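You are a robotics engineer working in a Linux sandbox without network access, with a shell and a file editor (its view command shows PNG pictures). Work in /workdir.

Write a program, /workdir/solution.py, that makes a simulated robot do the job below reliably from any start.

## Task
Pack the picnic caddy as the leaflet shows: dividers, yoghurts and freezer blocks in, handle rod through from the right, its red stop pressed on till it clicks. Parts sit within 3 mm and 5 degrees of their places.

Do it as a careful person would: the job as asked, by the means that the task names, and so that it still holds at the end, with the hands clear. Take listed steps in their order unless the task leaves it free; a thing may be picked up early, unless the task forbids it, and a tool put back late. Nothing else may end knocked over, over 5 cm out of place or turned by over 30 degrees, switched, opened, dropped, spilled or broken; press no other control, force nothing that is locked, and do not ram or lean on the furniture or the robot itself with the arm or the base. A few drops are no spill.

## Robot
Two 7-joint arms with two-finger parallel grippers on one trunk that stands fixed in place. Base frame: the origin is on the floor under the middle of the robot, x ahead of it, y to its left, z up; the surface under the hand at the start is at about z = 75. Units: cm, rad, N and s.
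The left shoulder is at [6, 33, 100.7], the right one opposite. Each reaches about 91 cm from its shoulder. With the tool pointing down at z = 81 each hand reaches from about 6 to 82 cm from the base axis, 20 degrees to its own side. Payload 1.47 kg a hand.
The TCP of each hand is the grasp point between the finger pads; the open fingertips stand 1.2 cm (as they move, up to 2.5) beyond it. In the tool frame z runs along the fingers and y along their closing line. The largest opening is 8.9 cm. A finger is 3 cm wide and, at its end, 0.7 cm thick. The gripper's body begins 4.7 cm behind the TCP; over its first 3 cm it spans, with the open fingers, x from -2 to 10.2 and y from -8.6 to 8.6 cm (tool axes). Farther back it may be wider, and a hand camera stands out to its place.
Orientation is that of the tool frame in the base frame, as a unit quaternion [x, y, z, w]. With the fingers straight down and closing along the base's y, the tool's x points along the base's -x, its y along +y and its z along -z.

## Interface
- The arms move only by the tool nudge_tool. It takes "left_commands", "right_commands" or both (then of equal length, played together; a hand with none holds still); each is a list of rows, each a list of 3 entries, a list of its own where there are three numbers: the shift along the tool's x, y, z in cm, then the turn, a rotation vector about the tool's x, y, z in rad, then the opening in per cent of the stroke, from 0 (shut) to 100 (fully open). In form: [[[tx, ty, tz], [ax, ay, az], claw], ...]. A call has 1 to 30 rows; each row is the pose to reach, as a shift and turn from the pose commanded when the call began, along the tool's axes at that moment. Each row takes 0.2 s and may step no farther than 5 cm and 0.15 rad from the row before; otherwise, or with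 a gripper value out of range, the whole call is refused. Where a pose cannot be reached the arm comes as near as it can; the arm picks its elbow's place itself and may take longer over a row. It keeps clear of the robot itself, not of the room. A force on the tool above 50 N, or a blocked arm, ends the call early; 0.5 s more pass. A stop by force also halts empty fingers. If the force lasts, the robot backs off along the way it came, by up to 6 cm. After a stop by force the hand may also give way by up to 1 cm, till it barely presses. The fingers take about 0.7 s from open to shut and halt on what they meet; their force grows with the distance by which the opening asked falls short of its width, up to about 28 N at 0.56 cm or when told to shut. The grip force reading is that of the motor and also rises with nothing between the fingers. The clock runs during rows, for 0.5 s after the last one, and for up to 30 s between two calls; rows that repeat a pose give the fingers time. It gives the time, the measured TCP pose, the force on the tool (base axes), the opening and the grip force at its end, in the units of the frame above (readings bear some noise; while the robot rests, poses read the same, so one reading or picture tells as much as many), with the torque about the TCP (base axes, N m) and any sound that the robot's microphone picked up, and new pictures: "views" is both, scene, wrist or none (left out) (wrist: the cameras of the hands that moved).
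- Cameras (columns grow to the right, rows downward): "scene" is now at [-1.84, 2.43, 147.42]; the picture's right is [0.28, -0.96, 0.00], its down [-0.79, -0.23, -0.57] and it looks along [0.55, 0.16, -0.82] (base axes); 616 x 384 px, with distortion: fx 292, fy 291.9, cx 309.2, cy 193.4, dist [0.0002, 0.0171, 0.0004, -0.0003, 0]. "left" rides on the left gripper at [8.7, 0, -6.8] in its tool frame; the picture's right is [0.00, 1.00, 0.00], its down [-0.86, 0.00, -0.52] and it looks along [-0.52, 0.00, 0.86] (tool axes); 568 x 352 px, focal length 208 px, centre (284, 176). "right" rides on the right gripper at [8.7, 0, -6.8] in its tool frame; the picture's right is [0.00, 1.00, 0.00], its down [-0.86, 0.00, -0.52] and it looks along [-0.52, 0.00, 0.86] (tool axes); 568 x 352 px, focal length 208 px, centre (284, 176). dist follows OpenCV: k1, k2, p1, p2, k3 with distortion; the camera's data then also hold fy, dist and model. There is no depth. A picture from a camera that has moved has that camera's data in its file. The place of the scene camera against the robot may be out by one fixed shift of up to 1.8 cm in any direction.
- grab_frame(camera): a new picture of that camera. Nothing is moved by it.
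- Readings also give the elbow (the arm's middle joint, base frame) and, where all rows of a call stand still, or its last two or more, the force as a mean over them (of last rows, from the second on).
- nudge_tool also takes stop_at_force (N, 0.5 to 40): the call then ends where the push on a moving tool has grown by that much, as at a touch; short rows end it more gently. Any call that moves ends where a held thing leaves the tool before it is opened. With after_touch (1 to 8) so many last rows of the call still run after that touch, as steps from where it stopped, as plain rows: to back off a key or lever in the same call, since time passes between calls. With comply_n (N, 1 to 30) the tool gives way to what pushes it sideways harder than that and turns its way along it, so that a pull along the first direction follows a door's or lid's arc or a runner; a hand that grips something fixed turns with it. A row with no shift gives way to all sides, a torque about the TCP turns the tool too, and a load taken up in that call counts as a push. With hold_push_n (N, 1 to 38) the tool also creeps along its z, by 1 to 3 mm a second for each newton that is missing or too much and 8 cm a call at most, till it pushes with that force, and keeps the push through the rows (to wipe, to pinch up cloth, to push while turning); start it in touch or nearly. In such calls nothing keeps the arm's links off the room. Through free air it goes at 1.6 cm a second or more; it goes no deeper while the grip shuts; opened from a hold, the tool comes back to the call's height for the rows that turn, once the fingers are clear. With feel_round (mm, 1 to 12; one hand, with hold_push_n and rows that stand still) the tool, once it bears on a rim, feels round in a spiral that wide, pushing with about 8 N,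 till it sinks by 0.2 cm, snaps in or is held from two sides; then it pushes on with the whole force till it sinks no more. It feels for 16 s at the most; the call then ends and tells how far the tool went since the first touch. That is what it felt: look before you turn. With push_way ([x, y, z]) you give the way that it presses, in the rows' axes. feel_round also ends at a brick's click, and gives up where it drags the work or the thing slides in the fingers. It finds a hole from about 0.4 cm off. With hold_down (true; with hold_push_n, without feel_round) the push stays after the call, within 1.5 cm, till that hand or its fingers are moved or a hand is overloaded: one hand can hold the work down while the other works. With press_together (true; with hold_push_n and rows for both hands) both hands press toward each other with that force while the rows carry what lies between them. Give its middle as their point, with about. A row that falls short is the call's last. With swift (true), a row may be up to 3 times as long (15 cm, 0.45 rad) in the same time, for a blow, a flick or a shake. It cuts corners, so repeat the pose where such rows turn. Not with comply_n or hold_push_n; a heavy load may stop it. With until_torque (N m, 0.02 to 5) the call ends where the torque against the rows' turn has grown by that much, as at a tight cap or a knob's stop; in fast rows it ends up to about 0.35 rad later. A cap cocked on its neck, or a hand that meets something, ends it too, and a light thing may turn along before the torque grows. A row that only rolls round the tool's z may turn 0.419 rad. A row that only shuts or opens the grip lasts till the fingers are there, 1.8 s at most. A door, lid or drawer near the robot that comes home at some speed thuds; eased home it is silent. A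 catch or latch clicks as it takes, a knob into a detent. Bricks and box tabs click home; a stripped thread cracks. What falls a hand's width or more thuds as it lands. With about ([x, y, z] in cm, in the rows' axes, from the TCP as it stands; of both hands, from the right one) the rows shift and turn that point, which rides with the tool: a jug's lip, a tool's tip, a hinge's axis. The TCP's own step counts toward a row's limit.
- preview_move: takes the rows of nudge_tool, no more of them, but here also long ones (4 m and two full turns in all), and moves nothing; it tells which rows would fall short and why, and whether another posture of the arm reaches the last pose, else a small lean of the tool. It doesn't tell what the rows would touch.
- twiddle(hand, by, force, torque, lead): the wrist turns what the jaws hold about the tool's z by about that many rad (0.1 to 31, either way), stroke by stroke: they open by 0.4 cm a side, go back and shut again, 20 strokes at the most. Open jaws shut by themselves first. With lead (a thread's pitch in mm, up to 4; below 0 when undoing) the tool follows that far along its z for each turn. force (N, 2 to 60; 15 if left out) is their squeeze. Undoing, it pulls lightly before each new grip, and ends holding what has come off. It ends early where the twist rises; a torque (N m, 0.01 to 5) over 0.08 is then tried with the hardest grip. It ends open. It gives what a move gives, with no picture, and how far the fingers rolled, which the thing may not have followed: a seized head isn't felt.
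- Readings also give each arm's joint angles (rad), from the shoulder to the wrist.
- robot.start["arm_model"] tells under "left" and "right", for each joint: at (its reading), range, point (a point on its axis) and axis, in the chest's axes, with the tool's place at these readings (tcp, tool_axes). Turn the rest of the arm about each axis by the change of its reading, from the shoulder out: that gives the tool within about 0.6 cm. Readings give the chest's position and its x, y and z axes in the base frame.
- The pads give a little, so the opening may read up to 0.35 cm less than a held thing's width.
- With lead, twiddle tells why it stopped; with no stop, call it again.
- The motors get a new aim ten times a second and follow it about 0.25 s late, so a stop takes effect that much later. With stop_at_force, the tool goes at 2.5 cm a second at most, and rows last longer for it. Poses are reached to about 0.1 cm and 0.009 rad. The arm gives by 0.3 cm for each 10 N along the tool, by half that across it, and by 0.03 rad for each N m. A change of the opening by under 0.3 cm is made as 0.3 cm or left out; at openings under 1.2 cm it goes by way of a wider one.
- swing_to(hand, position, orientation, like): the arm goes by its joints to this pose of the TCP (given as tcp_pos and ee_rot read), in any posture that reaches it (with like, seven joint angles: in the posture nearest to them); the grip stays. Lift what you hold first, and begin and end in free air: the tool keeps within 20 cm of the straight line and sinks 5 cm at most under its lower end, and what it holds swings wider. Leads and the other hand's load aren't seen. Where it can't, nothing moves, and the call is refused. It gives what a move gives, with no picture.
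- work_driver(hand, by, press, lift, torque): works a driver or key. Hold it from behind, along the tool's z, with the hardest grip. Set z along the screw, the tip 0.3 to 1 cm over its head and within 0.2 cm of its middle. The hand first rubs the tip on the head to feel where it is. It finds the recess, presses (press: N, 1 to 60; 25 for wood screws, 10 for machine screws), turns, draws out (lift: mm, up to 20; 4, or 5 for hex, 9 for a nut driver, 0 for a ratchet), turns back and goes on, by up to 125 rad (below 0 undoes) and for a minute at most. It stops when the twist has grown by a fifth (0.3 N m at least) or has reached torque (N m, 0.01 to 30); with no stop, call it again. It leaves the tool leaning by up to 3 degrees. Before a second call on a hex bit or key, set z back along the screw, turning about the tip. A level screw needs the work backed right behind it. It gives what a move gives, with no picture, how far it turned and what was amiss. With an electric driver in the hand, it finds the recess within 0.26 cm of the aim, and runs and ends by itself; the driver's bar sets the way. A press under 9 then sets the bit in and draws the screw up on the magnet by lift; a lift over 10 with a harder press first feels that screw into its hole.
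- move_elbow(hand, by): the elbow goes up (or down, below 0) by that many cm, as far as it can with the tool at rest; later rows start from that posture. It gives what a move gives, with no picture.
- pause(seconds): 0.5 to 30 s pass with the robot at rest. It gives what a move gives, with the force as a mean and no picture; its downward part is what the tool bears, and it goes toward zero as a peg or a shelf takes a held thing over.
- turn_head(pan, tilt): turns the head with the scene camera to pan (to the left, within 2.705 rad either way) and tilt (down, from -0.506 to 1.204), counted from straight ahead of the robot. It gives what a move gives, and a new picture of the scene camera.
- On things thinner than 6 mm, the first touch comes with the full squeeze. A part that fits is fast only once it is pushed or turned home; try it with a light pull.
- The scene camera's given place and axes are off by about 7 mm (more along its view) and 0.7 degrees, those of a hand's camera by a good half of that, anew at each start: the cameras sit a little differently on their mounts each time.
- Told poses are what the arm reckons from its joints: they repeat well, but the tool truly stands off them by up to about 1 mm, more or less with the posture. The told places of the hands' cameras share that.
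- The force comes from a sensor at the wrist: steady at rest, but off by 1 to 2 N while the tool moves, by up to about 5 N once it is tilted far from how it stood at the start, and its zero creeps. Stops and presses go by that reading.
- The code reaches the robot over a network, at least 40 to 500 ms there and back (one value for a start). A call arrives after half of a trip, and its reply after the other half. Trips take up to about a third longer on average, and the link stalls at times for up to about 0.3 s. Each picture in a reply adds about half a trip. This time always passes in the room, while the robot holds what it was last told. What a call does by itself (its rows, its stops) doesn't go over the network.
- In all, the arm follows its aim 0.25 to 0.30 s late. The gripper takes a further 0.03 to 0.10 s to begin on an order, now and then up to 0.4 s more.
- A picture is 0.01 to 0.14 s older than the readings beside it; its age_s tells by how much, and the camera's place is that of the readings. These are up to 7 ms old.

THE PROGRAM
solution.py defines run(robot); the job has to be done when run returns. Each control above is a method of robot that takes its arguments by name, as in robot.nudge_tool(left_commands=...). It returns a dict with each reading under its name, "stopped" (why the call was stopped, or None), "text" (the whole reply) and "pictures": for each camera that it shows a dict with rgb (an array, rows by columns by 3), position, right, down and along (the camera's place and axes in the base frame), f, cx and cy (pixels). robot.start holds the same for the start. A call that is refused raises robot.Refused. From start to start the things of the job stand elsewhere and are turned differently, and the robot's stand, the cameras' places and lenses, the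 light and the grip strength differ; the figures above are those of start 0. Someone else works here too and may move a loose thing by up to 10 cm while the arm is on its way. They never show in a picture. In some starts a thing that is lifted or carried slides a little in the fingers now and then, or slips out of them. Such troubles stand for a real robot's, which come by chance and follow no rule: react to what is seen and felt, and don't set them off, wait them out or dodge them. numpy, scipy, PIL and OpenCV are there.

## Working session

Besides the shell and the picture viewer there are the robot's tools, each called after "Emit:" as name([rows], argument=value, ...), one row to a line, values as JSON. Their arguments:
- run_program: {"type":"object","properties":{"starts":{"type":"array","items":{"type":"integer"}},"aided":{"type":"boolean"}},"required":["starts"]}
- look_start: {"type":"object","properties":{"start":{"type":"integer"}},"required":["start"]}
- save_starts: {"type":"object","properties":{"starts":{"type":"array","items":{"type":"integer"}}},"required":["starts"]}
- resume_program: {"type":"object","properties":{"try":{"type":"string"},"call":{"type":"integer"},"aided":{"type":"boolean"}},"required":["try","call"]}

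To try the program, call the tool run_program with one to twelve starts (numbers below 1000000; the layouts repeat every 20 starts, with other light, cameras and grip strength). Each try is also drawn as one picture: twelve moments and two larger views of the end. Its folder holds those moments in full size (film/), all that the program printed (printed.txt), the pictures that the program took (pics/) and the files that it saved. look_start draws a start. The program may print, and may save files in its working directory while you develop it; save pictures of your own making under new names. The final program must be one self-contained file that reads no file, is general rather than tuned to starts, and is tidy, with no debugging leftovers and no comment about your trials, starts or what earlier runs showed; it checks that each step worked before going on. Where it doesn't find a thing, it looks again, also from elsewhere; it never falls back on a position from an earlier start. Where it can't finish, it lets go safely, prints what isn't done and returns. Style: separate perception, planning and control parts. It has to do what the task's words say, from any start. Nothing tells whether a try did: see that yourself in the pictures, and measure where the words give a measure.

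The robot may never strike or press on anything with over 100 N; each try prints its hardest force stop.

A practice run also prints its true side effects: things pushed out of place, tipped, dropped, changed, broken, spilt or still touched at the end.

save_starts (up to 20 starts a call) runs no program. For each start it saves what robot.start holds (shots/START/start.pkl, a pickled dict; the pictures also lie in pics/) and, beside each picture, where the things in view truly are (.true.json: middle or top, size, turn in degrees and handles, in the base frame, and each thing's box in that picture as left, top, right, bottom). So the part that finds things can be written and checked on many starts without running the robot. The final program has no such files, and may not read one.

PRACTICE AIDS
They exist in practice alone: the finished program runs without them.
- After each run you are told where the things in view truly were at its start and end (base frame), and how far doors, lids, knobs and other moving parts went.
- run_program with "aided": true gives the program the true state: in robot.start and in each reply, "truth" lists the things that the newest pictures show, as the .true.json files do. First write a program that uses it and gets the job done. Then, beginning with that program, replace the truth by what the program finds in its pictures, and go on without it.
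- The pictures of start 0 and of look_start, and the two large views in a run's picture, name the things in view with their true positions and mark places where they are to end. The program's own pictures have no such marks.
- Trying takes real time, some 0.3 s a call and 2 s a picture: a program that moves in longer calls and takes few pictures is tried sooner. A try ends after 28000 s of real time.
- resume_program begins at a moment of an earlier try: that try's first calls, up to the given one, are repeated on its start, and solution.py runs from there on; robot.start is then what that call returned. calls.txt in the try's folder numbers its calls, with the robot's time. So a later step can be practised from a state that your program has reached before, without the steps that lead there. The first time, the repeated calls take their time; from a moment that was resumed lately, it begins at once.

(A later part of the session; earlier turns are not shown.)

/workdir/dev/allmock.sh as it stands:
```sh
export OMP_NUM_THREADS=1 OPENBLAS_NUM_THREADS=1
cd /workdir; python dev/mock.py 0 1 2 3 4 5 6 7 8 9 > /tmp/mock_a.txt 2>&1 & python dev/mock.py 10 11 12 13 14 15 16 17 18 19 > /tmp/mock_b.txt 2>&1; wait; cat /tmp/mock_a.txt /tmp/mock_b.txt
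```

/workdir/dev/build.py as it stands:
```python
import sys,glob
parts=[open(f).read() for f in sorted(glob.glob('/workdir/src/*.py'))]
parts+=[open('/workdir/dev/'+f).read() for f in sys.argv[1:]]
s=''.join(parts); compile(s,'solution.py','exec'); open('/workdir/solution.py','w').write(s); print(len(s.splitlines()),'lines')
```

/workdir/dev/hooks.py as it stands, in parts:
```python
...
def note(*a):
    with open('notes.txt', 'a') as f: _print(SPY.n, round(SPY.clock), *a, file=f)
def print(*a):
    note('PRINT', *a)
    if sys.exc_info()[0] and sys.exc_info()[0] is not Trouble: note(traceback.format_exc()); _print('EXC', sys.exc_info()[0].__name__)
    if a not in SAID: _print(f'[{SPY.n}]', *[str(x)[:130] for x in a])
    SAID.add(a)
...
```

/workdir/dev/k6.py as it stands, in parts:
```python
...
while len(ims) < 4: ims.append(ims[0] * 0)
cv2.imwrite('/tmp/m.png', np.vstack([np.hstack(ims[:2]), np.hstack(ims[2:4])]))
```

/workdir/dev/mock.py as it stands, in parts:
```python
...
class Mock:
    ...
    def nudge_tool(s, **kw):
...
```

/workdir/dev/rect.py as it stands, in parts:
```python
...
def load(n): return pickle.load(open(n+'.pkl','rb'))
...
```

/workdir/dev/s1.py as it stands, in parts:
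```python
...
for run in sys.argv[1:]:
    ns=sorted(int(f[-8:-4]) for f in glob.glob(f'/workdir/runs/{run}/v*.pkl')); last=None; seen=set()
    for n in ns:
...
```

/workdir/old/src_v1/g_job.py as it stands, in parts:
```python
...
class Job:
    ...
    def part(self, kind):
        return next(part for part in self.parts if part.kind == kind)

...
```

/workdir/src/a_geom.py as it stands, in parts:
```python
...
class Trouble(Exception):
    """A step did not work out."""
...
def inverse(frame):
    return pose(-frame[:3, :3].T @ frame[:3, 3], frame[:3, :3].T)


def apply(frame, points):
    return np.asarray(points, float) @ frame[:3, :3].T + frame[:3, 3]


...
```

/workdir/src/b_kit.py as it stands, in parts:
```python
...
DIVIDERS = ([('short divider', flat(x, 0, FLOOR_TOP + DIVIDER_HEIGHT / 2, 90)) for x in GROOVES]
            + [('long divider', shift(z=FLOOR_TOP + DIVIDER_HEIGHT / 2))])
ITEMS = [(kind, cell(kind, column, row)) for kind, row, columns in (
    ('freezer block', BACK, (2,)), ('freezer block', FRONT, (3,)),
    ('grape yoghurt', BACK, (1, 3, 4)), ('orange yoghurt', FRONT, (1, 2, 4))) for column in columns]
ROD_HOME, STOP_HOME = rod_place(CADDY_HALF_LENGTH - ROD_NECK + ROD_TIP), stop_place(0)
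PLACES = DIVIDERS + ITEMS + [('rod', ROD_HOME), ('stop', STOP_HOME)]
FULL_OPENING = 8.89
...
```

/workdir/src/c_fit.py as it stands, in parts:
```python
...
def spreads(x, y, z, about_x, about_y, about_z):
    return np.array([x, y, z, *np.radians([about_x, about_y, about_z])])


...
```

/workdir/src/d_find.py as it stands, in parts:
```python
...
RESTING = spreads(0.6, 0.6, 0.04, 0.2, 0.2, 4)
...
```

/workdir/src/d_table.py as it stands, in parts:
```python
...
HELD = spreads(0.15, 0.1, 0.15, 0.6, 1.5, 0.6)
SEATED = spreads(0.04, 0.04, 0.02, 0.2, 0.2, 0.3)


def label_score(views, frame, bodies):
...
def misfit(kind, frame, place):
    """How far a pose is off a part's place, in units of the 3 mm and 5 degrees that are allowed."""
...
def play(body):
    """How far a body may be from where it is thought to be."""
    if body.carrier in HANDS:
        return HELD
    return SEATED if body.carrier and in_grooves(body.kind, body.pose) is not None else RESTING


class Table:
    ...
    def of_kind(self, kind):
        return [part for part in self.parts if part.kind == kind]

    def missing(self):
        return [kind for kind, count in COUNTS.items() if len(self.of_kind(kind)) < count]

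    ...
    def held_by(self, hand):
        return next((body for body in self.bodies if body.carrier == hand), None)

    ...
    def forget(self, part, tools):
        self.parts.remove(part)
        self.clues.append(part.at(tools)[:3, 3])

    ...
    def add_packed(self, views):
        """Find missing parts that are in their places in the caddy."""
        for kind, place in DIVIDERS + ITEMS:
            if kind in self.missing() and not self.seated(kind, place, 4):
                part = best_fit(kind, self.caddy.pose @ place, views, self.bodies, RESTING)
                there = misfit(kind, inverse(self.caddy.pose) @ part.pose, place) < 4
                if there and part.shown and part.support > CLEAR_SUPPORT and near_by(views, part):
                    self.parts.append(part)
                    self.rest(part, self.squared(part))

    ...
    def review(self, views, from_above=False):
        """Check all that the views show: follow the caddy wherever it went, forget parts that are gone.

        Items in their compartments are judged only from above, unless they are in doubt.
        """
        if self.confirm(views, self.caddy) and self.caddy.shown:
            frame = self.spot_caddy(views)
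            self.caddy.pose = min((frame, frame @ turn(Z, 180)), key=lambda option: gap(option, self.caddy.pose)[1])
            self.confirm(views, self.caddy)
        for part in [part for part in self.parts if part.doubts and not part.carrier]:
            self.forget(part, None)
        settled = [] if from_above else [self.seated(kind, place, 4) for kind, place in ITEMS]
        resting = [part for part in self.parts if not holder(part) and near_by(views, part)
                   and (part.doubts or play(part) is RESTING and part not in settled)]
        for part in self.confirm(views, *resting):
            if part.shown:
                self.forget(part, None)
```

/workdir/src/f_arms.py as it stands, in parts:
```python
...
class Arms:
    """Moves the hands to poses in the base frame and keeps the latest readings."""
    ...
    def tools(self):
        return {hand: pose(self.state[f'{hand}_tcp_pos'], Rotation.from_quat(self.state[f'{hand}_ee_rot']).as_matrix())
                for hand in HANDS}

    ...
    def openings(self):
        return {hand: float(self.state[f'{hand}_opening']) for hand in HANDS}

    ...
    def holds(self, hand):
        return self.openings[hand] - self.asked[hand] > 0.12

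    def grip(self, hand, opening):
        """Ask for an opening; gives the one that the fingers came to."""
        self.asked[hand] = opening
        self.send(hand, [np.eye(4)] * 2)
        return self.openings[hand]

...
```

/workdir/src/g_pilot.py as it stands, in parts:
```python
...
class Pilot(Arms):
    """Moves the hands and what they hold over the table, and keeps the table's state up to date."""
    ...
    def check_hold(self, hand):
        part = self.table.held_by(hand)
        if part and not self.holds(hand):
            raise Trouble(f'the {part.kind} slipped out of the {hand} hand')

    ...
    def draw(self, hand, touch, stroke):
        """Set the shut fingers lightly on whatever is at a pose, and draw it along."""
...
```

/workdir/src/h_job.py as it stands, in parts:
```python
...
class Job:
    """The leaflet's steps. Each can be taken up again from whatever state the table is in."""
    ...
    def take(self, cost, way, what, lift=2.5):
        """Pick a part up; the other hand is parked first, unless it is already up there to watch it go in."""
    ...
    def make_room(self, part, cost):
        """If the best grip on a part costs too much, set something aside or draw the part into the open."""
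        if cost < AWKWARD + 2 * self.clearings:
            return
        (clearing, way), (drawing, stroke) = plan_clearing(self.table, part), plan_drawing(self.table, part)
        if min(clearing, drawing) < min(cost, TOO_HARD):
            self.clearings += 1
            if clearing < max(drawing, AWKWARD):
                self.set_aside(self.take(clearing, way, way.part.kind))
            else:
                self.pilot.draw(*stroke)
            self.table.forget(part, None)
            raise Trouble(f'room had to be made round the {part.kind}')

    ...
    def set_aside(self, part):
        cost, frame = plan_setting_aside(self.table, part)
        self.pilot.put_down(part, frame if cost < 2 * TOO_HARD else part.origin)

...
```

View /workdir/runs/057_start1014/film.png

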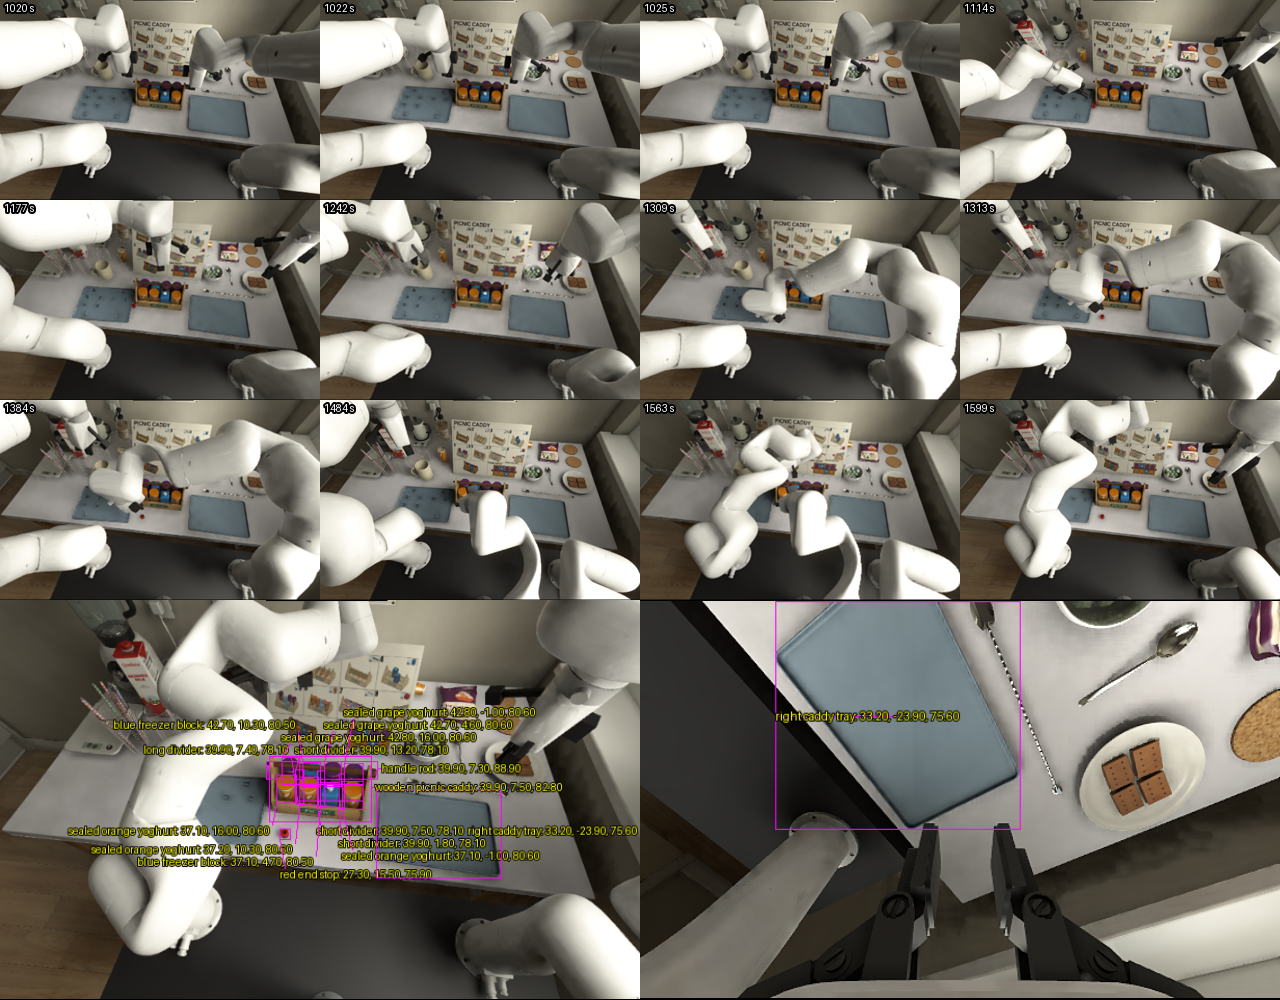

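```bash
cd /workdir && python - <<'E'
import sys; sys.path.insert(0,'dev'); from ed import F
with F('src/h_job.py') as f:
    f.sub('''                self.set_aside(self.take(clearing, way, way.part.kind))
            else:
                self.pilot.draw(*stroke)
            self.table.forget(part, None)
''','''                self.take(clearing, way, way.part.kind).doubts += 1
                self.set_aside(way.part)
            else:
                self.pilot.draw(*stroke)
''')
    f.sub('''            self.clearings += 1
''','''            self.clearings += 1
            part.doubts += 1
''')
with F('src/d_table.py') as f:
    f.sub("SEATED = spreads(0.04, 0.04, 0.02, 0.2, 0.2, 0.3)\n","SEATED = spreads(0.04, 0.04, 0.02, 0.2, 0.2, 0.3)\nTHREADED = spreads(0.6, 0.04, 0.02, 0.2, 0.2, 0.2)\n")
    f.sub('''        return HELD
''','''        return HELD
    if body.carrier and body.kind == 'rod' and misfit('rod', body.pose, ROD_HOME) < 4:
        return THREADED
''')
    f.sub("        for kind, place in DIVIDERS + ITEMS:\n            if kind in self.missing()","        for kind, place in PLACES:\n            if kind in self.missing()")
    f.sub("play(part) is RESTING and part not in settled","play(part) is not SEATED and part not in settled")
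E
cat > dev/drop2.py <<'E'


# ---- development: emulated slips anywhere on the way ----
DROP = dict(p={'divider': 0.25, 'block': 0.3, 'yoghurt': 0.3, 'rod': 0.5, 'stop': 0.7}, most=5, skip=())
RNG = np.random.default_rng()
DROPS, ARMED = [], {}
_pick = Pilot.pick
def pick(self, way, lift=2.5):
    ARMED.clear()
    _pick(self, way, lift)
    kind = way.part.kind
    key = kind, len([p for p in self.table.of_kind(kind) if p.carrier is self.table.caddy])
    if lift > 2 and key not in [k for k, _ in DROPS] and sum(d for _, d in DROPS) < DROP['most']:
        DROPS.append((key, RNG.random() < max([0] + [p for k, p in DROP['p'].items() if k in kind])))
        if DROPS[-1][1]: ARMED[way.hand] = RNG.uniform(0.05, 1.0)
Pilot.pick = pick
_travel = Arms.travel
def travel(self, hand, poses):
    if hand not in ARMED or not self.holds(hand): return _travel(self, hand, poses)
    k = int(ARMED.pop(hand) * len(poses)); a = max(0, k - 8)
    if a: _travel(self, hand, poses[:a])
    origin, asked = poses[a - 1] if a else self.tools[hand], self.asked[hand]
    rest = (poses + [poses[-1]] * 3)[a:k + 3]
    rows = self.rows(hand, [inverse(origin) @ f for f in rest])
    for r in rows[hand + '_commands'][k - a:]: r[2] = min(100, 100 * (self.openings[hand] + 1.2) / FULL_OPENING)
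    note('DROP', self.table.held_by(hand).kind, k, len(poses), apply(inverse(self.table.caddy.pose), poses[min(k, len(poses) - 1)][:3, 3]))
    self.note(self.robot.nudge_tool(**rows))
    self.grip(hand, asked)
    self.check_hold(hand)
    raise Trouble('caught again')
Arms.travel = travel
_steps = Job.steps
Job.steps = lambda s: [st for st in _steps(s) if not any(k in st[0] for k in DROP['skip'])]
E
export OMP_NUM_THREADS=1 OPENBLAS_NUM_THREADS=1; bash dev/allmock.sh | cut -c1-220
```

```text
0 calls 307 [] gap 1.73  block, -strain -1.35 he kit, room -0.05 top on, hands 1.50 ivider, 28 cL*6 sL sL sL lL fL fR gL gL gR oL oL oR rL rR*1 rL*5 sL
1 calls 293 [] gap 0.93  block, -strain -1.54 he kit, room -0.05 top on, hands 1.50 ivider, 27 sL sL sL lL fL fR gL gL gL oL oL oR rL rR*4 rL*8 sL
2 calls 287 [] gap 0.97 oghurt, -strain -1.05 oghurt, room -0.05 top on, hands 0.73 oghurt, 59 sL sL sL lL fR/24 fR gL gR/12 gR/12 oL oL/12 oR rL rR*3 rL*7 sL
3 calls 303 [] gap 2.12  block, -strain -1.25 he kit, room -0.05 top on, hands 1.50 ivider, 27 cL*9 sL sL sL lL fL fR gL gL gR oL oL oR rL rR*1 rL*5 sL
4 calls 306 [] gap 0.79 ivider, -strain -0.92 oghurt, room -0.05 top on, hands 0.31 ivider, 40 cL*5 sL sL sL lL fL/12 fR/12 gL gL gL/24 oL oL oL rL rR*1 rL*5 sL
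5 calls 290 [] gap 1.23 he rod, -strain -1.12 he kit, room -0.05 top on, hands 0.61 he rod, 38 sL sL sL lL fR fR gL gR gR oL oR oR rL rR*6 rL*10 sL
6 calls 299 [] gap 1.75 he rod, -strain -1.50 he kit, room -0.05 top on, hands 1.05 he rod, 26 cL*13 sL sL sL lL fR fR gR gR gR oR oR oR rL rR*1 rL*5 sL
7 calls 293 [] gap 1.23 he rod, -strain -0.90  block, room -0.05 top on, hands 0.61 he rod, 50 sL sL sL lL fR/24 fR gL gL/12 gL/24 oL oL oR rL rR*6 rL*10 sL
8 calls 300 [] gap 2.71 he rod, -strain -0.88 he kit, room -0.05 top on, hands 1.50 ivider, 29 cL*6 sL sL sL lL fR fR gL gR gR oL oR oR rL rR*1 rL*5 sL
9 calls 289 [] gap 1.49  block, -strain -1.20 he kit, room -0.05 top on, hands 1.50 ivider, 26 sL sL sL lL fL fR gL gL gL oL oL oL rL rR*6 rL*10 sL
10 calls 301 [] gap 1.75 he rod, -strain -1.52 he kit, room -0.05 top on, hands 1.05 he rod, 27 cL*6 sL sL sL lL fR fR gR gR gR oR oR oR rL rR*1 rL*5 sL
11 calls 298 [] gap 1.86  block, -strain -1.28 he kit, room -0.05 top on, hands 1.50 ivider, 26 cL*9 sL sL sL lL fL fL gL gL gL oL oL oL rL rR*1 rL*5 sL
12 calls 301 [] gap 0.55 oghurt, -strain -1.08 he kit, room -0.05 top on, hands 0.61 he rod, 26 cL*12 sL sL sL lL fR fR gL gR gR oL oR oR rL rR*1 rL*5 sL
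13 calls 293 [] gap 1.71 ivider, -strain -0.78 he kit, room -0.05 top on, hands 1.50 ivider, 26 sL sL sL lL fR fR gL gR gR oL oR oR rL rR*5 rL*9 sL
14 calls 282 [] gap 0.79 ivider, -strain -1.12 he kit, room -0.05 top on, hands 0.31 ivider, 44 sL sL sL lL fR fR gL gR gR oL oL oL rR rL*7 sL
15 calls 292 [] gap 1.23 he rod, -strain -1.26 he kit, room -0.05 top on, hands 0.61 he rod, 49 sL sL sL lL fR/24 fR gL gR/12 gR/12 oL oL oR rL rR*1 rL*5 sL
16 calls 300 [] gap 2.27 he rod, -strain -1.01 he kit, room -0.05 top on, hands 1.50 ivider, 49 cL*8 sL sL sL lL fR fR gL gR gR oL oL oL rL rR*3 rL*7 sL
17 calls 306 [] gap 0.97 oghurt, -strain -1.10 he kit, room -0.05 top on, hands 0.61 he rod, 30 cL*10 sL sL sL lL fR fR gL gR gR oL oR oR rL rR*1 rL*5 sL
18 calls 308 [] gap 1.70 ivider, -strain -1.26 he kit, room -0.05 top on, hands 1.50 ivider, 28 cL*7 sL sL sL lL fL/12 fR gL gL gR oL oL oR rL rR*1 rL*5 sL
19 calls 306 [] gap 1.23 he rod, -strain -1.11 he kit, room -0.05 top on, hands 0.61 he rod, 27 cL*7 sL sL sL lL fR fR gL gR gR oL oR oR rL rR*1 rL*5 sL
```

```bash
cd /workdir && python dev/build.py hooks.py drop2.py
```

```text
2824 lines
```

Emit:
run_program(starts=[3000,3005,3007,3016], aided=true)

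```text
start 3000: the program ran to its end; ended at 2346 s after 1568 calls; force stops 0; side effects: none; picture: runs/058_start3000/film.png
truly, at the start (base frame, cm): wooden picnic caddy middle [45.5, 18.0, 82.8], turned 130.0 degrees; short divider middle [42.7, 58.4, 77.8], turned -90.0 degrees; short divider middle [42.7, 43.6, 77.8], turned -90.0 degrees; short divider middle [37.7, 58.4, 77.8], turned -90.0 degrees; long divider middle [47.5, 51.0, 77.8], turned -90.0 degrees; handle rod middle [32.3, 51.0, 77.0], turned -74.0 degrees; sealed grape yoghurt middle [43.0, -1.2, 80.3], turned -89.0 degrees; sealed grape yoghurt middle [43.2, -8.8, 80.3], turned -89.0 degrees; sealed grape yoghurt middle [43.4, -16.4, 80.3], turned -89.0 degrees; blue freezer block middle [43.5, -24.0, 80.2], turned -89.0 degrees; sealed orange yoghurt middle [33.8, -1.4, 80.3], turned -89.0 degrees; sealed orange yoghurt middle [34.0, -9.0, 80.3], turned -89.0 degrees; sealed orange yoghurt middle [34.2, -16.6, 80.3], turned -89.0 degrees; blue freezer block middle [34.3, -24.2, 80.2], turned -89.0 degrees; red end stop middle [37.3, 43.6, 76.3], turned -90.0 degrees; right caddy tray middle [38.7, -12.7, 75.6], turned -89.0 degrees
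truly, at the end (base frame, cm): wooden picnic caddy middle [42.5, 20.3, 82.8], turned -95.0 degrees; short divider middle [42.4, 15.4, 75.9], turned 80.0 degrees; short divider middle [43.0, 26.0, 78.1], turned -5.0 degrees; short divider middle [37.6, 57.3, 77.8], turned -90.0 degrees; long divider middle [47.4, 51.1, 77.8], turned -90.0 degrees; handle rod middle [32.2, 50.9, 77.0], turned -88.0 degrees; sealed grape yoghurt middle [43.0, -1.2, 80.3], turned -89.0 degrees; sealed grape yoghurt middle [43.2, -8.8, 80.3], turned -89.0 degrees; sealed grape yoghurt middle [43.4, -16.4, 80.3], turned -89.0 degrees; blue freezer block middle [43.5, -24.0, 80.2], turned -89.0 degrees; sealed orange yoghurt middle [33.8, -1.4, 80.3], turned -89.0 degrees; sealed orange yoghurt middle [34.0, -9.0, 80.3], turned -89.0 degrees; sealed orange yoghurt middle [34.2, -16.6, 80.3], turned -89.0 degrees; blue freezer block middle [34.3, -24.2, 80.2], turned -89.0 degrees; red end stop middle [37.3, 43.6, 76.3], turned -90.0 degrees; left caddy tray middle [39.4, 51.0, 75.9], turned -90.0 degrees
[84] put in the short divider: the short divider slipped out of the left hand
[281] put in the short divider: it does not go into its grooves
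[1568] Not done: put in the short divider; put in the long divider; put in the freezer block; put in the freezer block; put in the grape 
calls 1568 clock 2346

start 3005: the program ran to its end; ended at 1841 s after 794 calls; force stops 0; side effects: pc rod is still touched; pc stop is still touched; pc orange is still touched; pc orange was dropped, not set down; pc orange was dropped, not set down; pc ice was dropped, not set down; picture: runs/058_start3005/film.png
truly, at the start (base frame, cm): wooden picnic caddy middle [49.0, 0.0, 82.8], turned -95.0 degrees; short divider middle [41.8, 38.0, 77.8], turned -90.0 degrees; short divider middle [41.8, 23.2, 77.8], turned -90.0 degrees; short divider middle [36.8, 38.0, 77.8], turned -90.0 degrees; long divider middle [46.6, 30.6, 77.8], turned -90.0 degrees; handle rod middle [31.4, 30.6, 77.0], turned -74.0 degrees; sealed grape yoghurt middle [42.4, -18.9, 80.3], turned -88.0 degrees; sealed grape yoghurt middle [42.7, -26.5, 80.3], turned -88.0 degrees; sealed grape yoghurt middle [43.0, -34.1, 80.3], turned -88.0 degrees; blue freezer block middle [43.3, -41.7, 80.2], turned -88.0 degrees; sealed orange yoghurt middle [33.2, -19.2, 80.3], turned -88.0 degrees; sealed orange yoghurt middle [33.5, -26.8, 80.3], turned -88.0 degrees; sealed orange yoghurt middle [33.8, -34.4, 80.3], turned -88.0 degrees; blue freezer block middle [34.1, -42.0, 80.2], turned -88.0 degrees; red end stop middle [36.4, 23.2, 76.3], turned -90.0 degrees; right caddy tray middle [38.3, -30.5, 75.6], turned -88.0 degrees
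truly, at the end (base frame, cm): wooden picnic caddy middle [49.0, 0.0, 82.8], turned -95.0 degrees; short divider middle [49.5, 5.6, 78.1], turned -5.0 degrees; long divider middle [49.0, 0.0, 78.1], turned -95.0 degrees; handle rod middle [32.6, 30.6, 76.9], turned -9.0 degrees; sealed grape yoghurt middle [52.7, 8.2, 80.6], turned -96.0 degrees; sealed grape yoghurt middle [51.6, -3.2, 80.6], turned -96.0 degrees; sealed grape yoghurt middle [50.9, -8.8, 80.6], turned -96.0 degrees; sealed orange yoghurt middle [47.1, 8.7, 80.6], turned -95.0 degrees; sealed orange yoghurt middle [46.5, 3.1, 80.6], turned -88.0 degrees; sealed orange yoghurt middle [34.9, -6.5, 105.3], turned -130.0 degrees; blue freezer block middle [52.3, 2.4, 80.5], turned -94.0 degrees; right caddy tray middle [38.3, -30.5, 75.6], turned -88.0 degrees; bar spoon middle [52.5, -36.0, 75.4], turned 88.0 degrees; blue ice cream ball middle [61.3, -27.0, 77.9], turned -10.0 degrees; cocoa biscuit middle [60.5, -50.9, 76.1], turned -90.0 degrees; green ice cream ball middle [63.1, -23.8, 77.9], turned -50.0 degrees
[151] put in the freezer block: the freezer block slipped out of the right hand
[298] put in the orange yoghurt: the orange yoghurt slipped out of the right hand
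[384] put in the orange yoghurt: the orange yoghurt is not where it was
[433] put in the orange yoghurt: the fingers met something on their way to the orange yoghurt
[598] put in the orange yoghurt: the orange yoghurt met something on its way down
[638] put in all yoghurts and freezer blocks: the left hand fell short by 3.3 cm (stopped in row 10 (left hand): the force on the tool c
[659] put in all yoghurts and freezer blocks: the left hand fell short by 3.2 cm (stopped in row 10 (left hand): the force on the tool c
[680] put in all yoghurts and freezer blocks: the freezer block is not where it was
[742] put in all yoghurts and freezer blocks: the orange yoghurt met something on its way down
[793] clear up: the left hand was stopped (stopped in row 21 (left hand): the arm was blocked (forearm on something outside); the comman
[794] clear up: the left hand was stopped (stopped in row 6 (left hand): the arm was blocked (forearm on something outside); the command
[794] Not done: put in all yoghurts and freezer blocks; thread the rod; press the stop on; check the result
calls 794 clock 1841

start 3007: the program ran to its end; ended at 1533 s after 709 calls; force stops 0; side effects: mug was pushed out of place; picture: runs/058_start3007/film.png
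truly, at the start (base frame, cm): wooden picnic caddy middle [59.6, 10.9, 82.8], turned -95.0 degrees; short divider middle [52.3, 48.3, 77.8], turned -89.0 degrees; short divider middle [52.6, 33.5, 77.8], turned -89.0 degrees; short divider middle [47.3, 48.2, 77.8], turned -89.0 degrees; long divider middle [57.2, 41.0, 77.8], turned -89.0 degrees; handle rod middle [42.0, 40.7, 77.0], turned -73.0 degrees; sealed grape yoghurt middle [53.5, -8.3, 80.3], turned -90.0 degrees; sealed grape yoghurt middle [53.5, -15.9, 80.3], turned -90.0 degrees; sealed grape yoghurt middle [53.5, -23.5, 80.3], turned -90.0 degrees; blue freezer block middle [53.5, -31.1, 80.2], turned -90.0 degrees; sealed orange yoghurt middle [44.3, -8.3, 80.3], turned -90.0 degrees; sealed orange yoghurt middle [44.3, -15.9, 80.3], turned -90.0 degrees; sealed orange yoghurt middle [44.3, -23.5, 80.3], turned -90.0 degrees; blue freezer block middle [44.3, -31.1, 80.2], turned -90.0 degrees; red end stop middle [47.2, 33.4, 76.3], turned -89.0 degrees; right caddy tray middle [48.9, -19.7, 75.6], turned -90.0 degrees
truly, at the end (base frame, cm): wooden picnic caddy middle [59.7, 10.9, 82.8], turned -95.0 degrees; short divider middle [59.1, 5.3, 78.1], turned -5.0 degrees; long divider middle [59.7, 11.0, 78.1], turned 84.0 degrees; handle rod middle [59.7, 10.9, 88.9], turned 175.0 degrees; sealed grape yoghurt middle [63.2, 19.2, 80.6], turned -96.0 degrees; sealed grape yoghurt middle [61.7, 2.2, 80.6], turned 73.0 degrees; sealed grape yoghurt middle [62.1, 7.9, 80.6], turned -96.0 degrees; blue freezer block middle [62.8, 13.5, 80.5], turned -95.0 degrees; sealed orange yoghurt middle [57.6, 19.7, 80.6], turned -91.0 degrees; sealed orange yoghurt middle [57.1, 14.0, 80.6], turned -96.0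 degrees; sealed orange yoghurt middle [56.1, 2.8, 80.6], turned -99.0 degrees; blue freezer block middle [56.6, 8.4, 80.5], turned -96.0 degrees; red end stop middle [62.0, 29.9, 75.9], turned -49.0 degrees; left caddy tray middle [49.3, 40.8, 75.9], turned -89.0 degrees; right caddy tray middle [48.9, -19.7, 75.6], turned -90.0 degrees; paper straw middle [67.3, 68.1, 85.8], turned -84.0 degrees
[80] put in the short divider: the short divider slipped out of the left hand
[194] put in the freezer block: the freezer block slipped out of the right hand
[236] put in the freezer block: the left hand fell short by 22.3 cm (stopped in row 5 (left hand): the held thing left the tool; the com
[465] thread the rod: the rod slipped out of the left hand
[568] press the stop on: the stop slipped out of the left hand
[586] press the stop on: the fingers met something on their way to the stop
[624] press the stop on: room had to be made round the stop
[661] press the stop on: the left hand fell short by 4.3 cm (stopped in row 12 (left hand): the force on the tool changed by as much as 
[678] press the stop on: the left hand fell short by 4.2 cm (stopped in row 12 (left hand): the force on the tool changed by as much as 
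[709] Not done: press the stop on; check the result
calls 709 clock 1533

start 3016: the program ran to its end; ended at 1915 s after 777 calls; force stops 0; side effects: pc berry broken; pc orange is still touched; picture: runs/058_start3016/film.png
truly, at the start (base frame, cm): wooden picnic caddy middle [40.9, 15.4, 82.8], turned 95.0 degrees; short divider middle [35.7, 54.3, 77.8], turned -89.0 degrees; short divider middle [35.9, 39.5, 77.8], turned -89.0 degrees; short divider middle [30.7, 54.2, 77.8], turned -89.0 degrees; long divider middle [40.6, 46.9, 77.8], turned -89.0 degrees; handle rod middle [25.4, 46.7, 77.0], turned -73.0 degrees; sealed grape yoghurt middle [37.5, -4.6, 80.3], turned -89.0 degrees; sealed grape yoghurt middle [37.6, -12.2, 80.3], turned -89.0 degrees; sealed grape yoghurt middle [37.8, -19.8, 80.3], turned -89.0 degrees; blue freezer block middle [38.0, -27.4, 80.2], turned -89.0 degrees; sealed orange yoghurt middle [28.3, -4.8, 80.3], turned -89.0 degrees; sealed orange yoghurt middle [28.4, -12.4, 80.3], turned -89.0 degrees; sealed orange yoghurt middle [28.6, -20.0, 80.3], turned -89.0 degrees; blue freezer block middle [28.8, -27.6, 80.2], turned -89.0 degrees; red end stop middle [30.5, 39.4, 76.3], turned -89.0 degrees; caddy leaflet middle [65.5, 15.5, 88.3], turned -90.0 degrees
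truly, at the end (base frame, cm): wooden picnic caddy middle [39.1, 15.8, 82.8], turned -89.0 degrees; short divider middle [39.1, 21.5, 78.1], turned 1.0 degrees; short divider middle [39.2, 15.8, 78.1], turned 1.0 degrees; short divider middle [39.3, 10.1, 78.1], turned 1.0 degrees; long divider middle [39.2, 15.8, 78.1], turned 91.0 degrees; handle rod middle [25.6, 46.7, 77.0], turned -118.0 degrees; sealed grape yoghurt middle [38.3, 6.8, 82.6], turned 2.0 degrees; sealed grape yoghurt middle [41.9, 24.4, 80.6], turned -88.0 degrees; sealed grape yoghurt middle [42.1, 13.1, 80.6], turned -88.0 degrees; blue freezer block middle [42.1, 19.0, 80.5], turned -90.0 degrees; sealed orange yoghurt middle [36.3, 24.3, 80.6], turned -97.0 degrees; sealed orange yoghurt middle [36.3, 18.6, 80.6], turned -89.0 degrees; sealed orange yoghurt middle [17.8, 20.1, 75.2], turned 178.0 degrees; blue freezer block middle [36.3, 13.1, 80.5], turned -85.0 degrees; red end stop middle [30.4, 37.8, 76.3], turned -96.0 degrees; cocoa biscuit middle [55.5, -35.9, 76.1], turned -90.0 degrees
[86] put in the short divider: the short divider slipped out of the left hand
[132] put in the short divider: the short divider is not between the fingers
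[269] put in the grape yoghurt: the grape yoghurt slipped out of the left hand
[323] put in the grape yoghurt: the fingers met something on their way to the grape yoghurt
[331] put in the grape yoghurt: the right hand fell short by 2.7 cm (stopped in row 6 (right hand): the force on the tool changed by as 
[351] put in the grape yoghurt: the grape yoghurt is not where it was
[387] put in the grape yoghurt: the grape yoghurt is not between the fingers
[414] put in the orange yoghurt: the orange yoghurt slipped out of the left hand
[560] put in the orange yoghurt: the orange yoghurt met something on its way down
[627] put in all yoghurts and freezer blocks: the left hand fell short by 4.6 cm (stopped in row 10 (left hand): the force on the tool c
[667] put in all yoghurts and freezer blocks: the left hand fell short by 4.7 cm (stopped in row 10 (left hand): the force on the tool c
[686] put in all yoghurts and freezer blocks: the left hand fell short by 4.2 cm (stopped in row 10 (left hand): the force on the tool c
[707] put in all yoghurts and freezer blocks: the left hand fell short by 3.9 cm (stopped in row 10 (left hand): the force on the tool c
[729] put in all yoghurts and freezer blocks: the left hand fell short by 3.9 cm (stopped in row 11 (left hand): the force on the tool c
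[748] put in all yoghurts and freezer blocks: the left hand fell short by 5.3 cm (out of reach)
[767] put in all yoghurts and freezer blocks: the left hand fell short by 4.4 cm (out of reach)
[771] clear up: the left hand fell short by 4.4 cm (out of reach)
[776] clear up: the left hand fell short by 8.3 cm (out of reach)
[777] clear up: the left hand fell short by 37.2 cm (out of reach)
[777] Not done: put in all yoghurts and freezer blocks; thread the rod; press the stop on; check the result
calls 777 clock 1915
```

```bash
cd /workdir; grep -v 'hollow\|both\|feel\|see l+r ' runs/058_start3000/notes.txt | awk '$1>=80 && $1<=330' | cut -c1-200 | head -40
```

```text
80 182   grip left short divider asked 0 got 0.49 27.5
82 188 DROP short divider 23 28 [-3.67 -0.21 21.79]
83 190    ! nudge_tool heard: thud | heard: thud
84 192 PRINT put in the short divider: the short divider slipped out of the left hand
84 192 RECOVER
84 192 FORGET short divider [44.12 18.03 95.07]
88 193   see s+l+r | caddy s0.97 d0.01/0.0 err[-0.04 -0.05  0.14] tilt 0
88 193   see s+l+r | orange yoghurt s0.96 d0.03/0.0 err[-0.03 -0.08  0.05] tilt 0 | orange yoghurt s0.94 d0.05/0.1 err[-0.02 -0.1   0.05] tilt 0 | grape yoghurt s0.85 d0.01/0.0 err[-0.04 -0.04  0.02] 
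98 219   see l+l+l+l | caddy s0.97 d0.03/0.1 err[-0.06 -0.02  0.15] tilt 0
98 219   see l+l+l+l | orange yoghurt s0.94 d0.03/0.1 err[-0.07 -0.08  0.05] tilt 0 | orange yoghurt s0.97 d0.09/0.0 err[-0.08 -0.04  0.05] tilt 0 | grape yoghurt s0.88 d0.05/0.0 err[-0.06  0.    0.03
106 240   see l+l+l+l | caddy s0.97 d0.01/0.0 err[-0.06 -0.03  0.15] tilt 0
106 240   see l+l+l+l | orange yoghurt s0.99 d0.03/0.2 err[-0.08 -0.11  0.05] tilt 0 | orange yoghurt s0.96 d0.03/0.0 err[-0.11 -0.06  0.05] tilt 0 | grape yoghurt s0.86 d0.04/0.0 err[-0.08 -0.04  0.0
114 262   see l+l+l+l | caddy s0.96 d0.08/0.1 err[-0.03 -0.1   0.12] tilt 0
114 262   see l+l+l+l | long divider s0.96 d0.18/0.1 err[-0.02 -0.02  0.03] tilt 0 | short divider s0.93 d0.15/0.4 err[-0.07  0.02  0.02] tilt 0 | rod s0.97 d0.20/0.1 err[-0.08 -0.13  0.06] tilt 90 | 
114 262   rest short divider in caddy [0.  0.  3.1] [0. 0. 1.] 0.77
114 262 STEP put in the short divider
114 262   plan short divider 0.7 left [37.63 58.42 77.82] tool z [-0.01 -0.   -1.  ] grip [0.   0.   1.81] yaw -90 open 2.2 0.1s
119 276   see l | short divider s0.94 d0.08/0.1 err[-0.01 -0.03  0.02] tilt 0
122 281   grip left short divider asked 0 got 0.49 26.0
281 463 PRINT put in the short divider: it does not go into its grooves
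281 463 RECOVER
288 484   foot sh l 0.068 0.004 tcp 0.062 0.004
288 484   rest short divider  [37.69 58.37 77.82] [0. 0. 1.] 0.99
290 487 FORGET short divider [37.69 58.37 77.82]
293 487   see s+l+r | caddy s0.99 d0.03/0.0 err[0.04 0.07 0.15] tilt 0
293 487   see s+l+r | orange yoghurt s0.93 d0.04/0.1 err[-0.05 -0.09  0.06] tilt 0 | orange yoghurt s0.95 d0.04/0.0 err[-0.08 -0.08  0.06] tilt 0 | orange yoghurt s0.83 d0.05/0.0 err[-0.1  -0.06  0.06
301 506   see l+l+l+l | caddy s0.94 d0.15/0.2 err[ 0.08 -0.07  0.12] tilt 0
301 506   see l+l+l+l | long divider s0.94 d0.02/0.1 err[-0.02 -0.01  0.03] tilt 0 | rod s0.93 d0.05/0.2 err[-0.05 -0.04  0.1 ] tilt 90 | stop s1.00 d0.05/0.0 err[-0.05 -0.08  0.01] tilt 0
301 506   rest short divider  [37.63 58.39 77.79] [ 0. -0.  1.] 0.94
301 506   plan short divider 0.7 left [37.63 58.39 77.79] tool z [-0.  0. -1.] grip [0.   0.   1.81] yaw -90 open 2.2 0.1s
306 519   see l | short divider s0.92 d0.06/0.0 err[-0.   -0.01 -0.  ] tilt 0
309 524   grip left short divider asked 0 got 0.52 26.7
```

```bash
cd /workdir && cat > dev/views.py <<'E'
# usage: views.py run first last cols scale  -> /tmp/m.png of the logged pictures
import sys,glob,pickle,cv2,numpy as np
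run,a,b,cols,sc=sys.argv[1],int(sys.argv[2]),int(sys.argv[3]),int(sys.argv[4]),float(sys.argv[5])
ims=[]
for f in sorted(glob.glob(f'/workdir/runs/{run}/v*.pkl')):
    n=int(f[-8:-4])
    if a<=n<=b:
        d=pickle.load(open(f,'rb')); im=cv2.imdecode(d['rgb'],1)[...,::-1]
        im=cv2.resize(im if d['cam']=='scene' else im[::-1,::-1],(int(568*sc),int(352*sc))).copy()
        cv2.putText(im,str(n),(4,16),0,.5,(0,255,0)); ims.append(im)
while len(ims)%cols: ims.append(ims[0]*0)
cv2.imwrite('/tmp/m.png',np.vstack([np.hstack(ims[i:i+cols]) for i in range(0,len(ims),cols)]))
E
python dev/views.py 058_start3000 89 98 2 1.0; python - <<'E'
import pickle
d=pickle.load(open('/workdir/runs/058_start3000/v0098.pkl','rb'))
for t in d['truth']:
    if 'short' in t['name'] or 'picnic' in t['name']: print(t)
E
```

```text
{'name': 'wooden picnic caddy', 'centre': [44.1, 18.1, 82.8], 'size': [24.3, 12.5, 15.7], 'yaw': -91.0, 'tilt': 0, 'foot_top_z': [75.0, 90.7]}
{'name': 'short divider', 'centre': [43.0, 13.9, 75.9], 'size': [11.4, 0.5, 4.8], 'yaw': 82.0, 'tilt': 90, 'foot_top_z': [75.7, 76.2]}
{'name': 'short divider', 'centre': [44.2, 23.8, 78.1], 'size': [11.4, 0.5, 4.8], 'yaw': -1.0, 'tilt': 0, 'foot_top_z': [75.7, 80.5]}
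{'name': 'short divider', 'centre': [37.7, 58.4, 77.8], 'size': [11.4, 0.5, 4.8], 'yaw': -90.0, 'tilt': 0, 'foot_top_z': [75.4, 80.2]}
```

View /tmp/m.png

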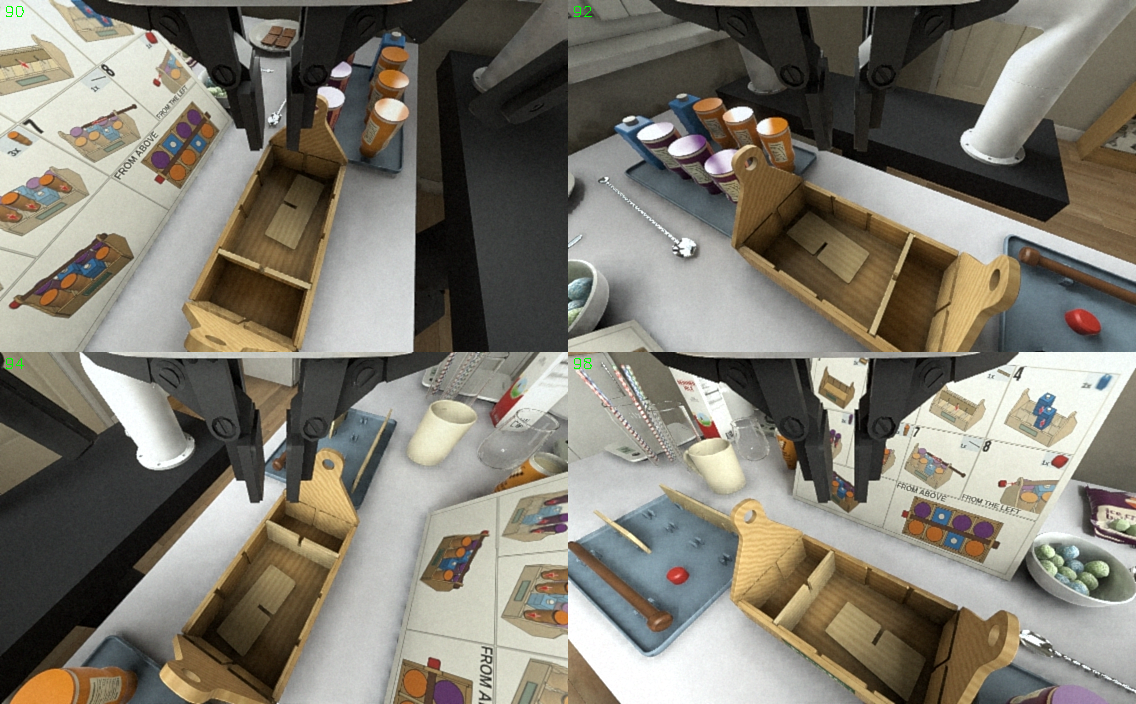

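```bash
cd /workdir && grep -v 'hollow\|both\|see l+r \|see s+\|see l+l\|see r+r\|foot\|RECOVER' runs/058_start3005/notes.txt | awk '$1>=290 && $1<=640' | cut -c1-180 | grep -v 'feel.*False' | uniq | head -60; python dev/views.py 058_start3005 303 312 2 1.0
```

```text
291 608   see r | orange yoghurt s0.99 d0.07/0.1 err[-0.09 -0.02  0.03] tilt 0
294 613   grip right orange yoghurt asked 4.32 got 4.64 18.1
296 617 DROP orange yoghurt 15 16 [-2.89 -2.84 26.76]
297 620    ! nudge_tool heard: thud | heard: thud
298 622 PRINT put in the orange yoghurt: the orange yoghurt slipped out of the right hand
298 622 FORGET orange yoghurt [46.67  3.06 97.46]
311 648   rest orange yoghurt in caddy [-2.75 -2.66  5.63] [-0.  0.  1.] 0.96
317 691   see l | caddy s0.98 d0.07/0.1 err[ 0.03 -0.06  0.12] tilt 0 | orange yoghurt s0.92 d0.07/0.0 err[-0.01 -0.11  0.12] tilt 0
320 697   grip left orange yoghurt asked 4.32 got 4.64 18.4
323 701   feel left 4 True short [ 0.05 -0.01  1.02] [-0.7  0.2 -0.9]
323 701   rest orange yoghurt in caddy [-2.84 -2.84  5.6 ] [0. 0. 1.] 0.92
326 705   see l | caddy s0.95 d0.02/0.0 err[ 0.05 -0.06  0.13] tilt 0 | orange yoghurt s0.89 d0.07/0.0 err[ 0.05 -0.06  0.1 ] tilt 0
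326 705 STEP put in the orange yoghurt
326 705   plan orange yoghurt 1.71 right [ 33.57 -34.43  80.3 ] tool z [-0.01 -0.   -1.  ] grip [-0.52 -0.3   4.16] yaw -57 open 6.35 14.5s
330 730   see r | orange yoghurt s0.99 d0.17/0.1 err[-0.07  0.01  0.  ] tilt 0
333 735   grip right orange yoghurt asked 4.32 got 4.68 17.8
335 739 DROP orange yoghurt 13 15 [ 8.04 -3.09 26.71]
336 742    ! nudge_tool heard: thud | heard: thud
337 743 PRINT put in the orange yoghurt: the orange yoghurt slipped out of the right hand
337 743 FORGET orange yoghurt [45.35 -8.2  97.5 ]
377 838   rest orange yoghurt  [38.12 -5.32 77.32] [-0.34 -0.94  0.02] 0.65
377 838   plan orange yoghurt 3.47 left [38.12 -5.32 77.32] tool z [-0.01 -0.02 -1.  ] grip [-1.66  0.    1.  ] yaw -110 open 5.65 9.8s
384 873   see l | orange yoghurt s0.56 d0.00/0.0 err[ 1.52  2.98 -2.58] tilt 180
384 873 PRINT put in the orange yoghurt: the orange yoghurt is not where it was
388 875 FORGET orange yoghurt [38.12 -5.32 77.32]
423 968   rest orange yoghurt  [36.42 -4.66 77.36] [0.04 1.   0.07] 0.62
423 968   plan orange yoghurt 1.6 left [36.42 -4.66 77.36] tool z [ 0.    0.07 -1.  ] grip [-0.86  0.   -0.8 ] yaw 88 open 5.65 0.6s
431 995   see l | orange yoghurt s0.64 d0.07/0.7 err[-0.25  3.65 -2.53] tilt 180
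433 999   feel left 7 True short [-0.01 -0.04  2.23] [-0.5  0.1 -0.1]
433 999 PRINT put in the orange yoghurt: the fingers met something on their way to the orange yoghurt
437 1001 FORGET orange yoghurt [36.35 -4.65 77.37]
471 1088   rest orange yoghurt  [37.29 -9.39 80.66] [-0.25  0.55 -0.8 ] 0.65
471 1088   plan orange yoghurt 2.28 left [37.29 -9.39 80.66] tool z [ 0.43 -0.28 -0.86] grip [-0.77  0.14 -1.16] yaw 126 open 6.35 1.2s
478 1114   see l | orange yoghurt s0.60 d0.00/0.0 err[ 0.69 -0.99  0.76] tilt 180
478 1114 PRINT put in the orange yoghurt: the orange yoghurt is not where it was
482 1115 FORGET orange yoghurt [37.29 -9.39 80.66]
522 1217   rest orange yoghurt  [36.54 -8.45 79.18] [-0.03  0.01  1.  ] 0.6
522 1217   plan orange yoghurt 1.27 right [36.54 -8.45 79.18] tool z [ 0.03 -0.01 -1.  ] grip [-0.52 -0.3   4.16] yaw -58 open 6.35 6.1s
529 1246   see r | orange yoghurt s0.61 d0.00/0.0 err[-0.06 -0.05 -0.72] tilt 180
529 1246 PRINT put in the orange yoghurt: the orange yoghurt is not where it was
533 1247 FORGET orange yoghurt [36.54 -8.45 79.18]
565 1326   rest orange yoghurt  [ 37.68 -11.06  80.16] [-0.25  0.6  -0.76] 0.69
565 1326   plan orange yoghurt 2.8 right [ 37.68 -11.06  80.16] tool z [ 0.53 -0.57 -0.62] grip [-1.64  0.29 -0.8 ] yaw -60 open 6.35 4.0s
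574 1359   see r | orange yoghurt s0.76 d1.81/24.0 err[ 1.38 -0.87  0.25] tilt 180
577 1367   grip right orange yoghurt asked 4.32 got 4.56 17.8
578 1368   handover 2.09 [0.   0.71 0.71] [0.6  0.   4.16] [ 0.  0. -1.] 12.5s
587 1398   grip left orange yoghurt asked 4.32 got 4.64 17.5
592 1407   see l | caddy s0.93 d0.13/0.1 err[0.08 0.01 0.05] tilt 0 | orange yoghurt@l s0.59 d0.00/0.0 err[-0.32  1.14 -1.16] tilt 42
598 1420   feel left 5 True short [ 0.01 -0.04 12.12] [ 0.  -0.1 -1.2]
598 1420 PRINT put in the orange yoghurt: the orange yoghurt met something on its way down
604 1424   see l | caddy s0.96 d0.15/0.0 err[ 0.08 -0.02  0.03] tilt 0 | orange yoghurt@l s0.69 d0.11/0.3 err[-0.37  1.06 -1.1 ] tilt 42
606 1428   feel left 5 True short [-0.05 -0.03 12.1 ] [-0.6  0.2 -0.2]
606 1428 PRINT put in the orange yoghurt: the orange yoghurt met something on its way down
612 1432   see l | caddy s0.94 d0.12/0.0 err[0.07 0.01 0.02] tilt 0 | orange yoghurt@l s0.64 d0.00/0.0 err[-0.37  1.08 -1.19] tilt 42
616 1438   feel left 5 True short [ 0.02  0.07 12.07] [-0.4  1.5 -0.2]
616 1438 PRINT put in the orange yoghurt: the orange yoghurt met something on its way down
620 1439 STEP put in all yoghurts and freezer blocks
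638 1493 PRINT put in all yoghurts and freezer blocks: the left hand fell short by 3.3 cm (stopped in row 10 (left hand): the force on the tool changed by as much as was asked; the
```

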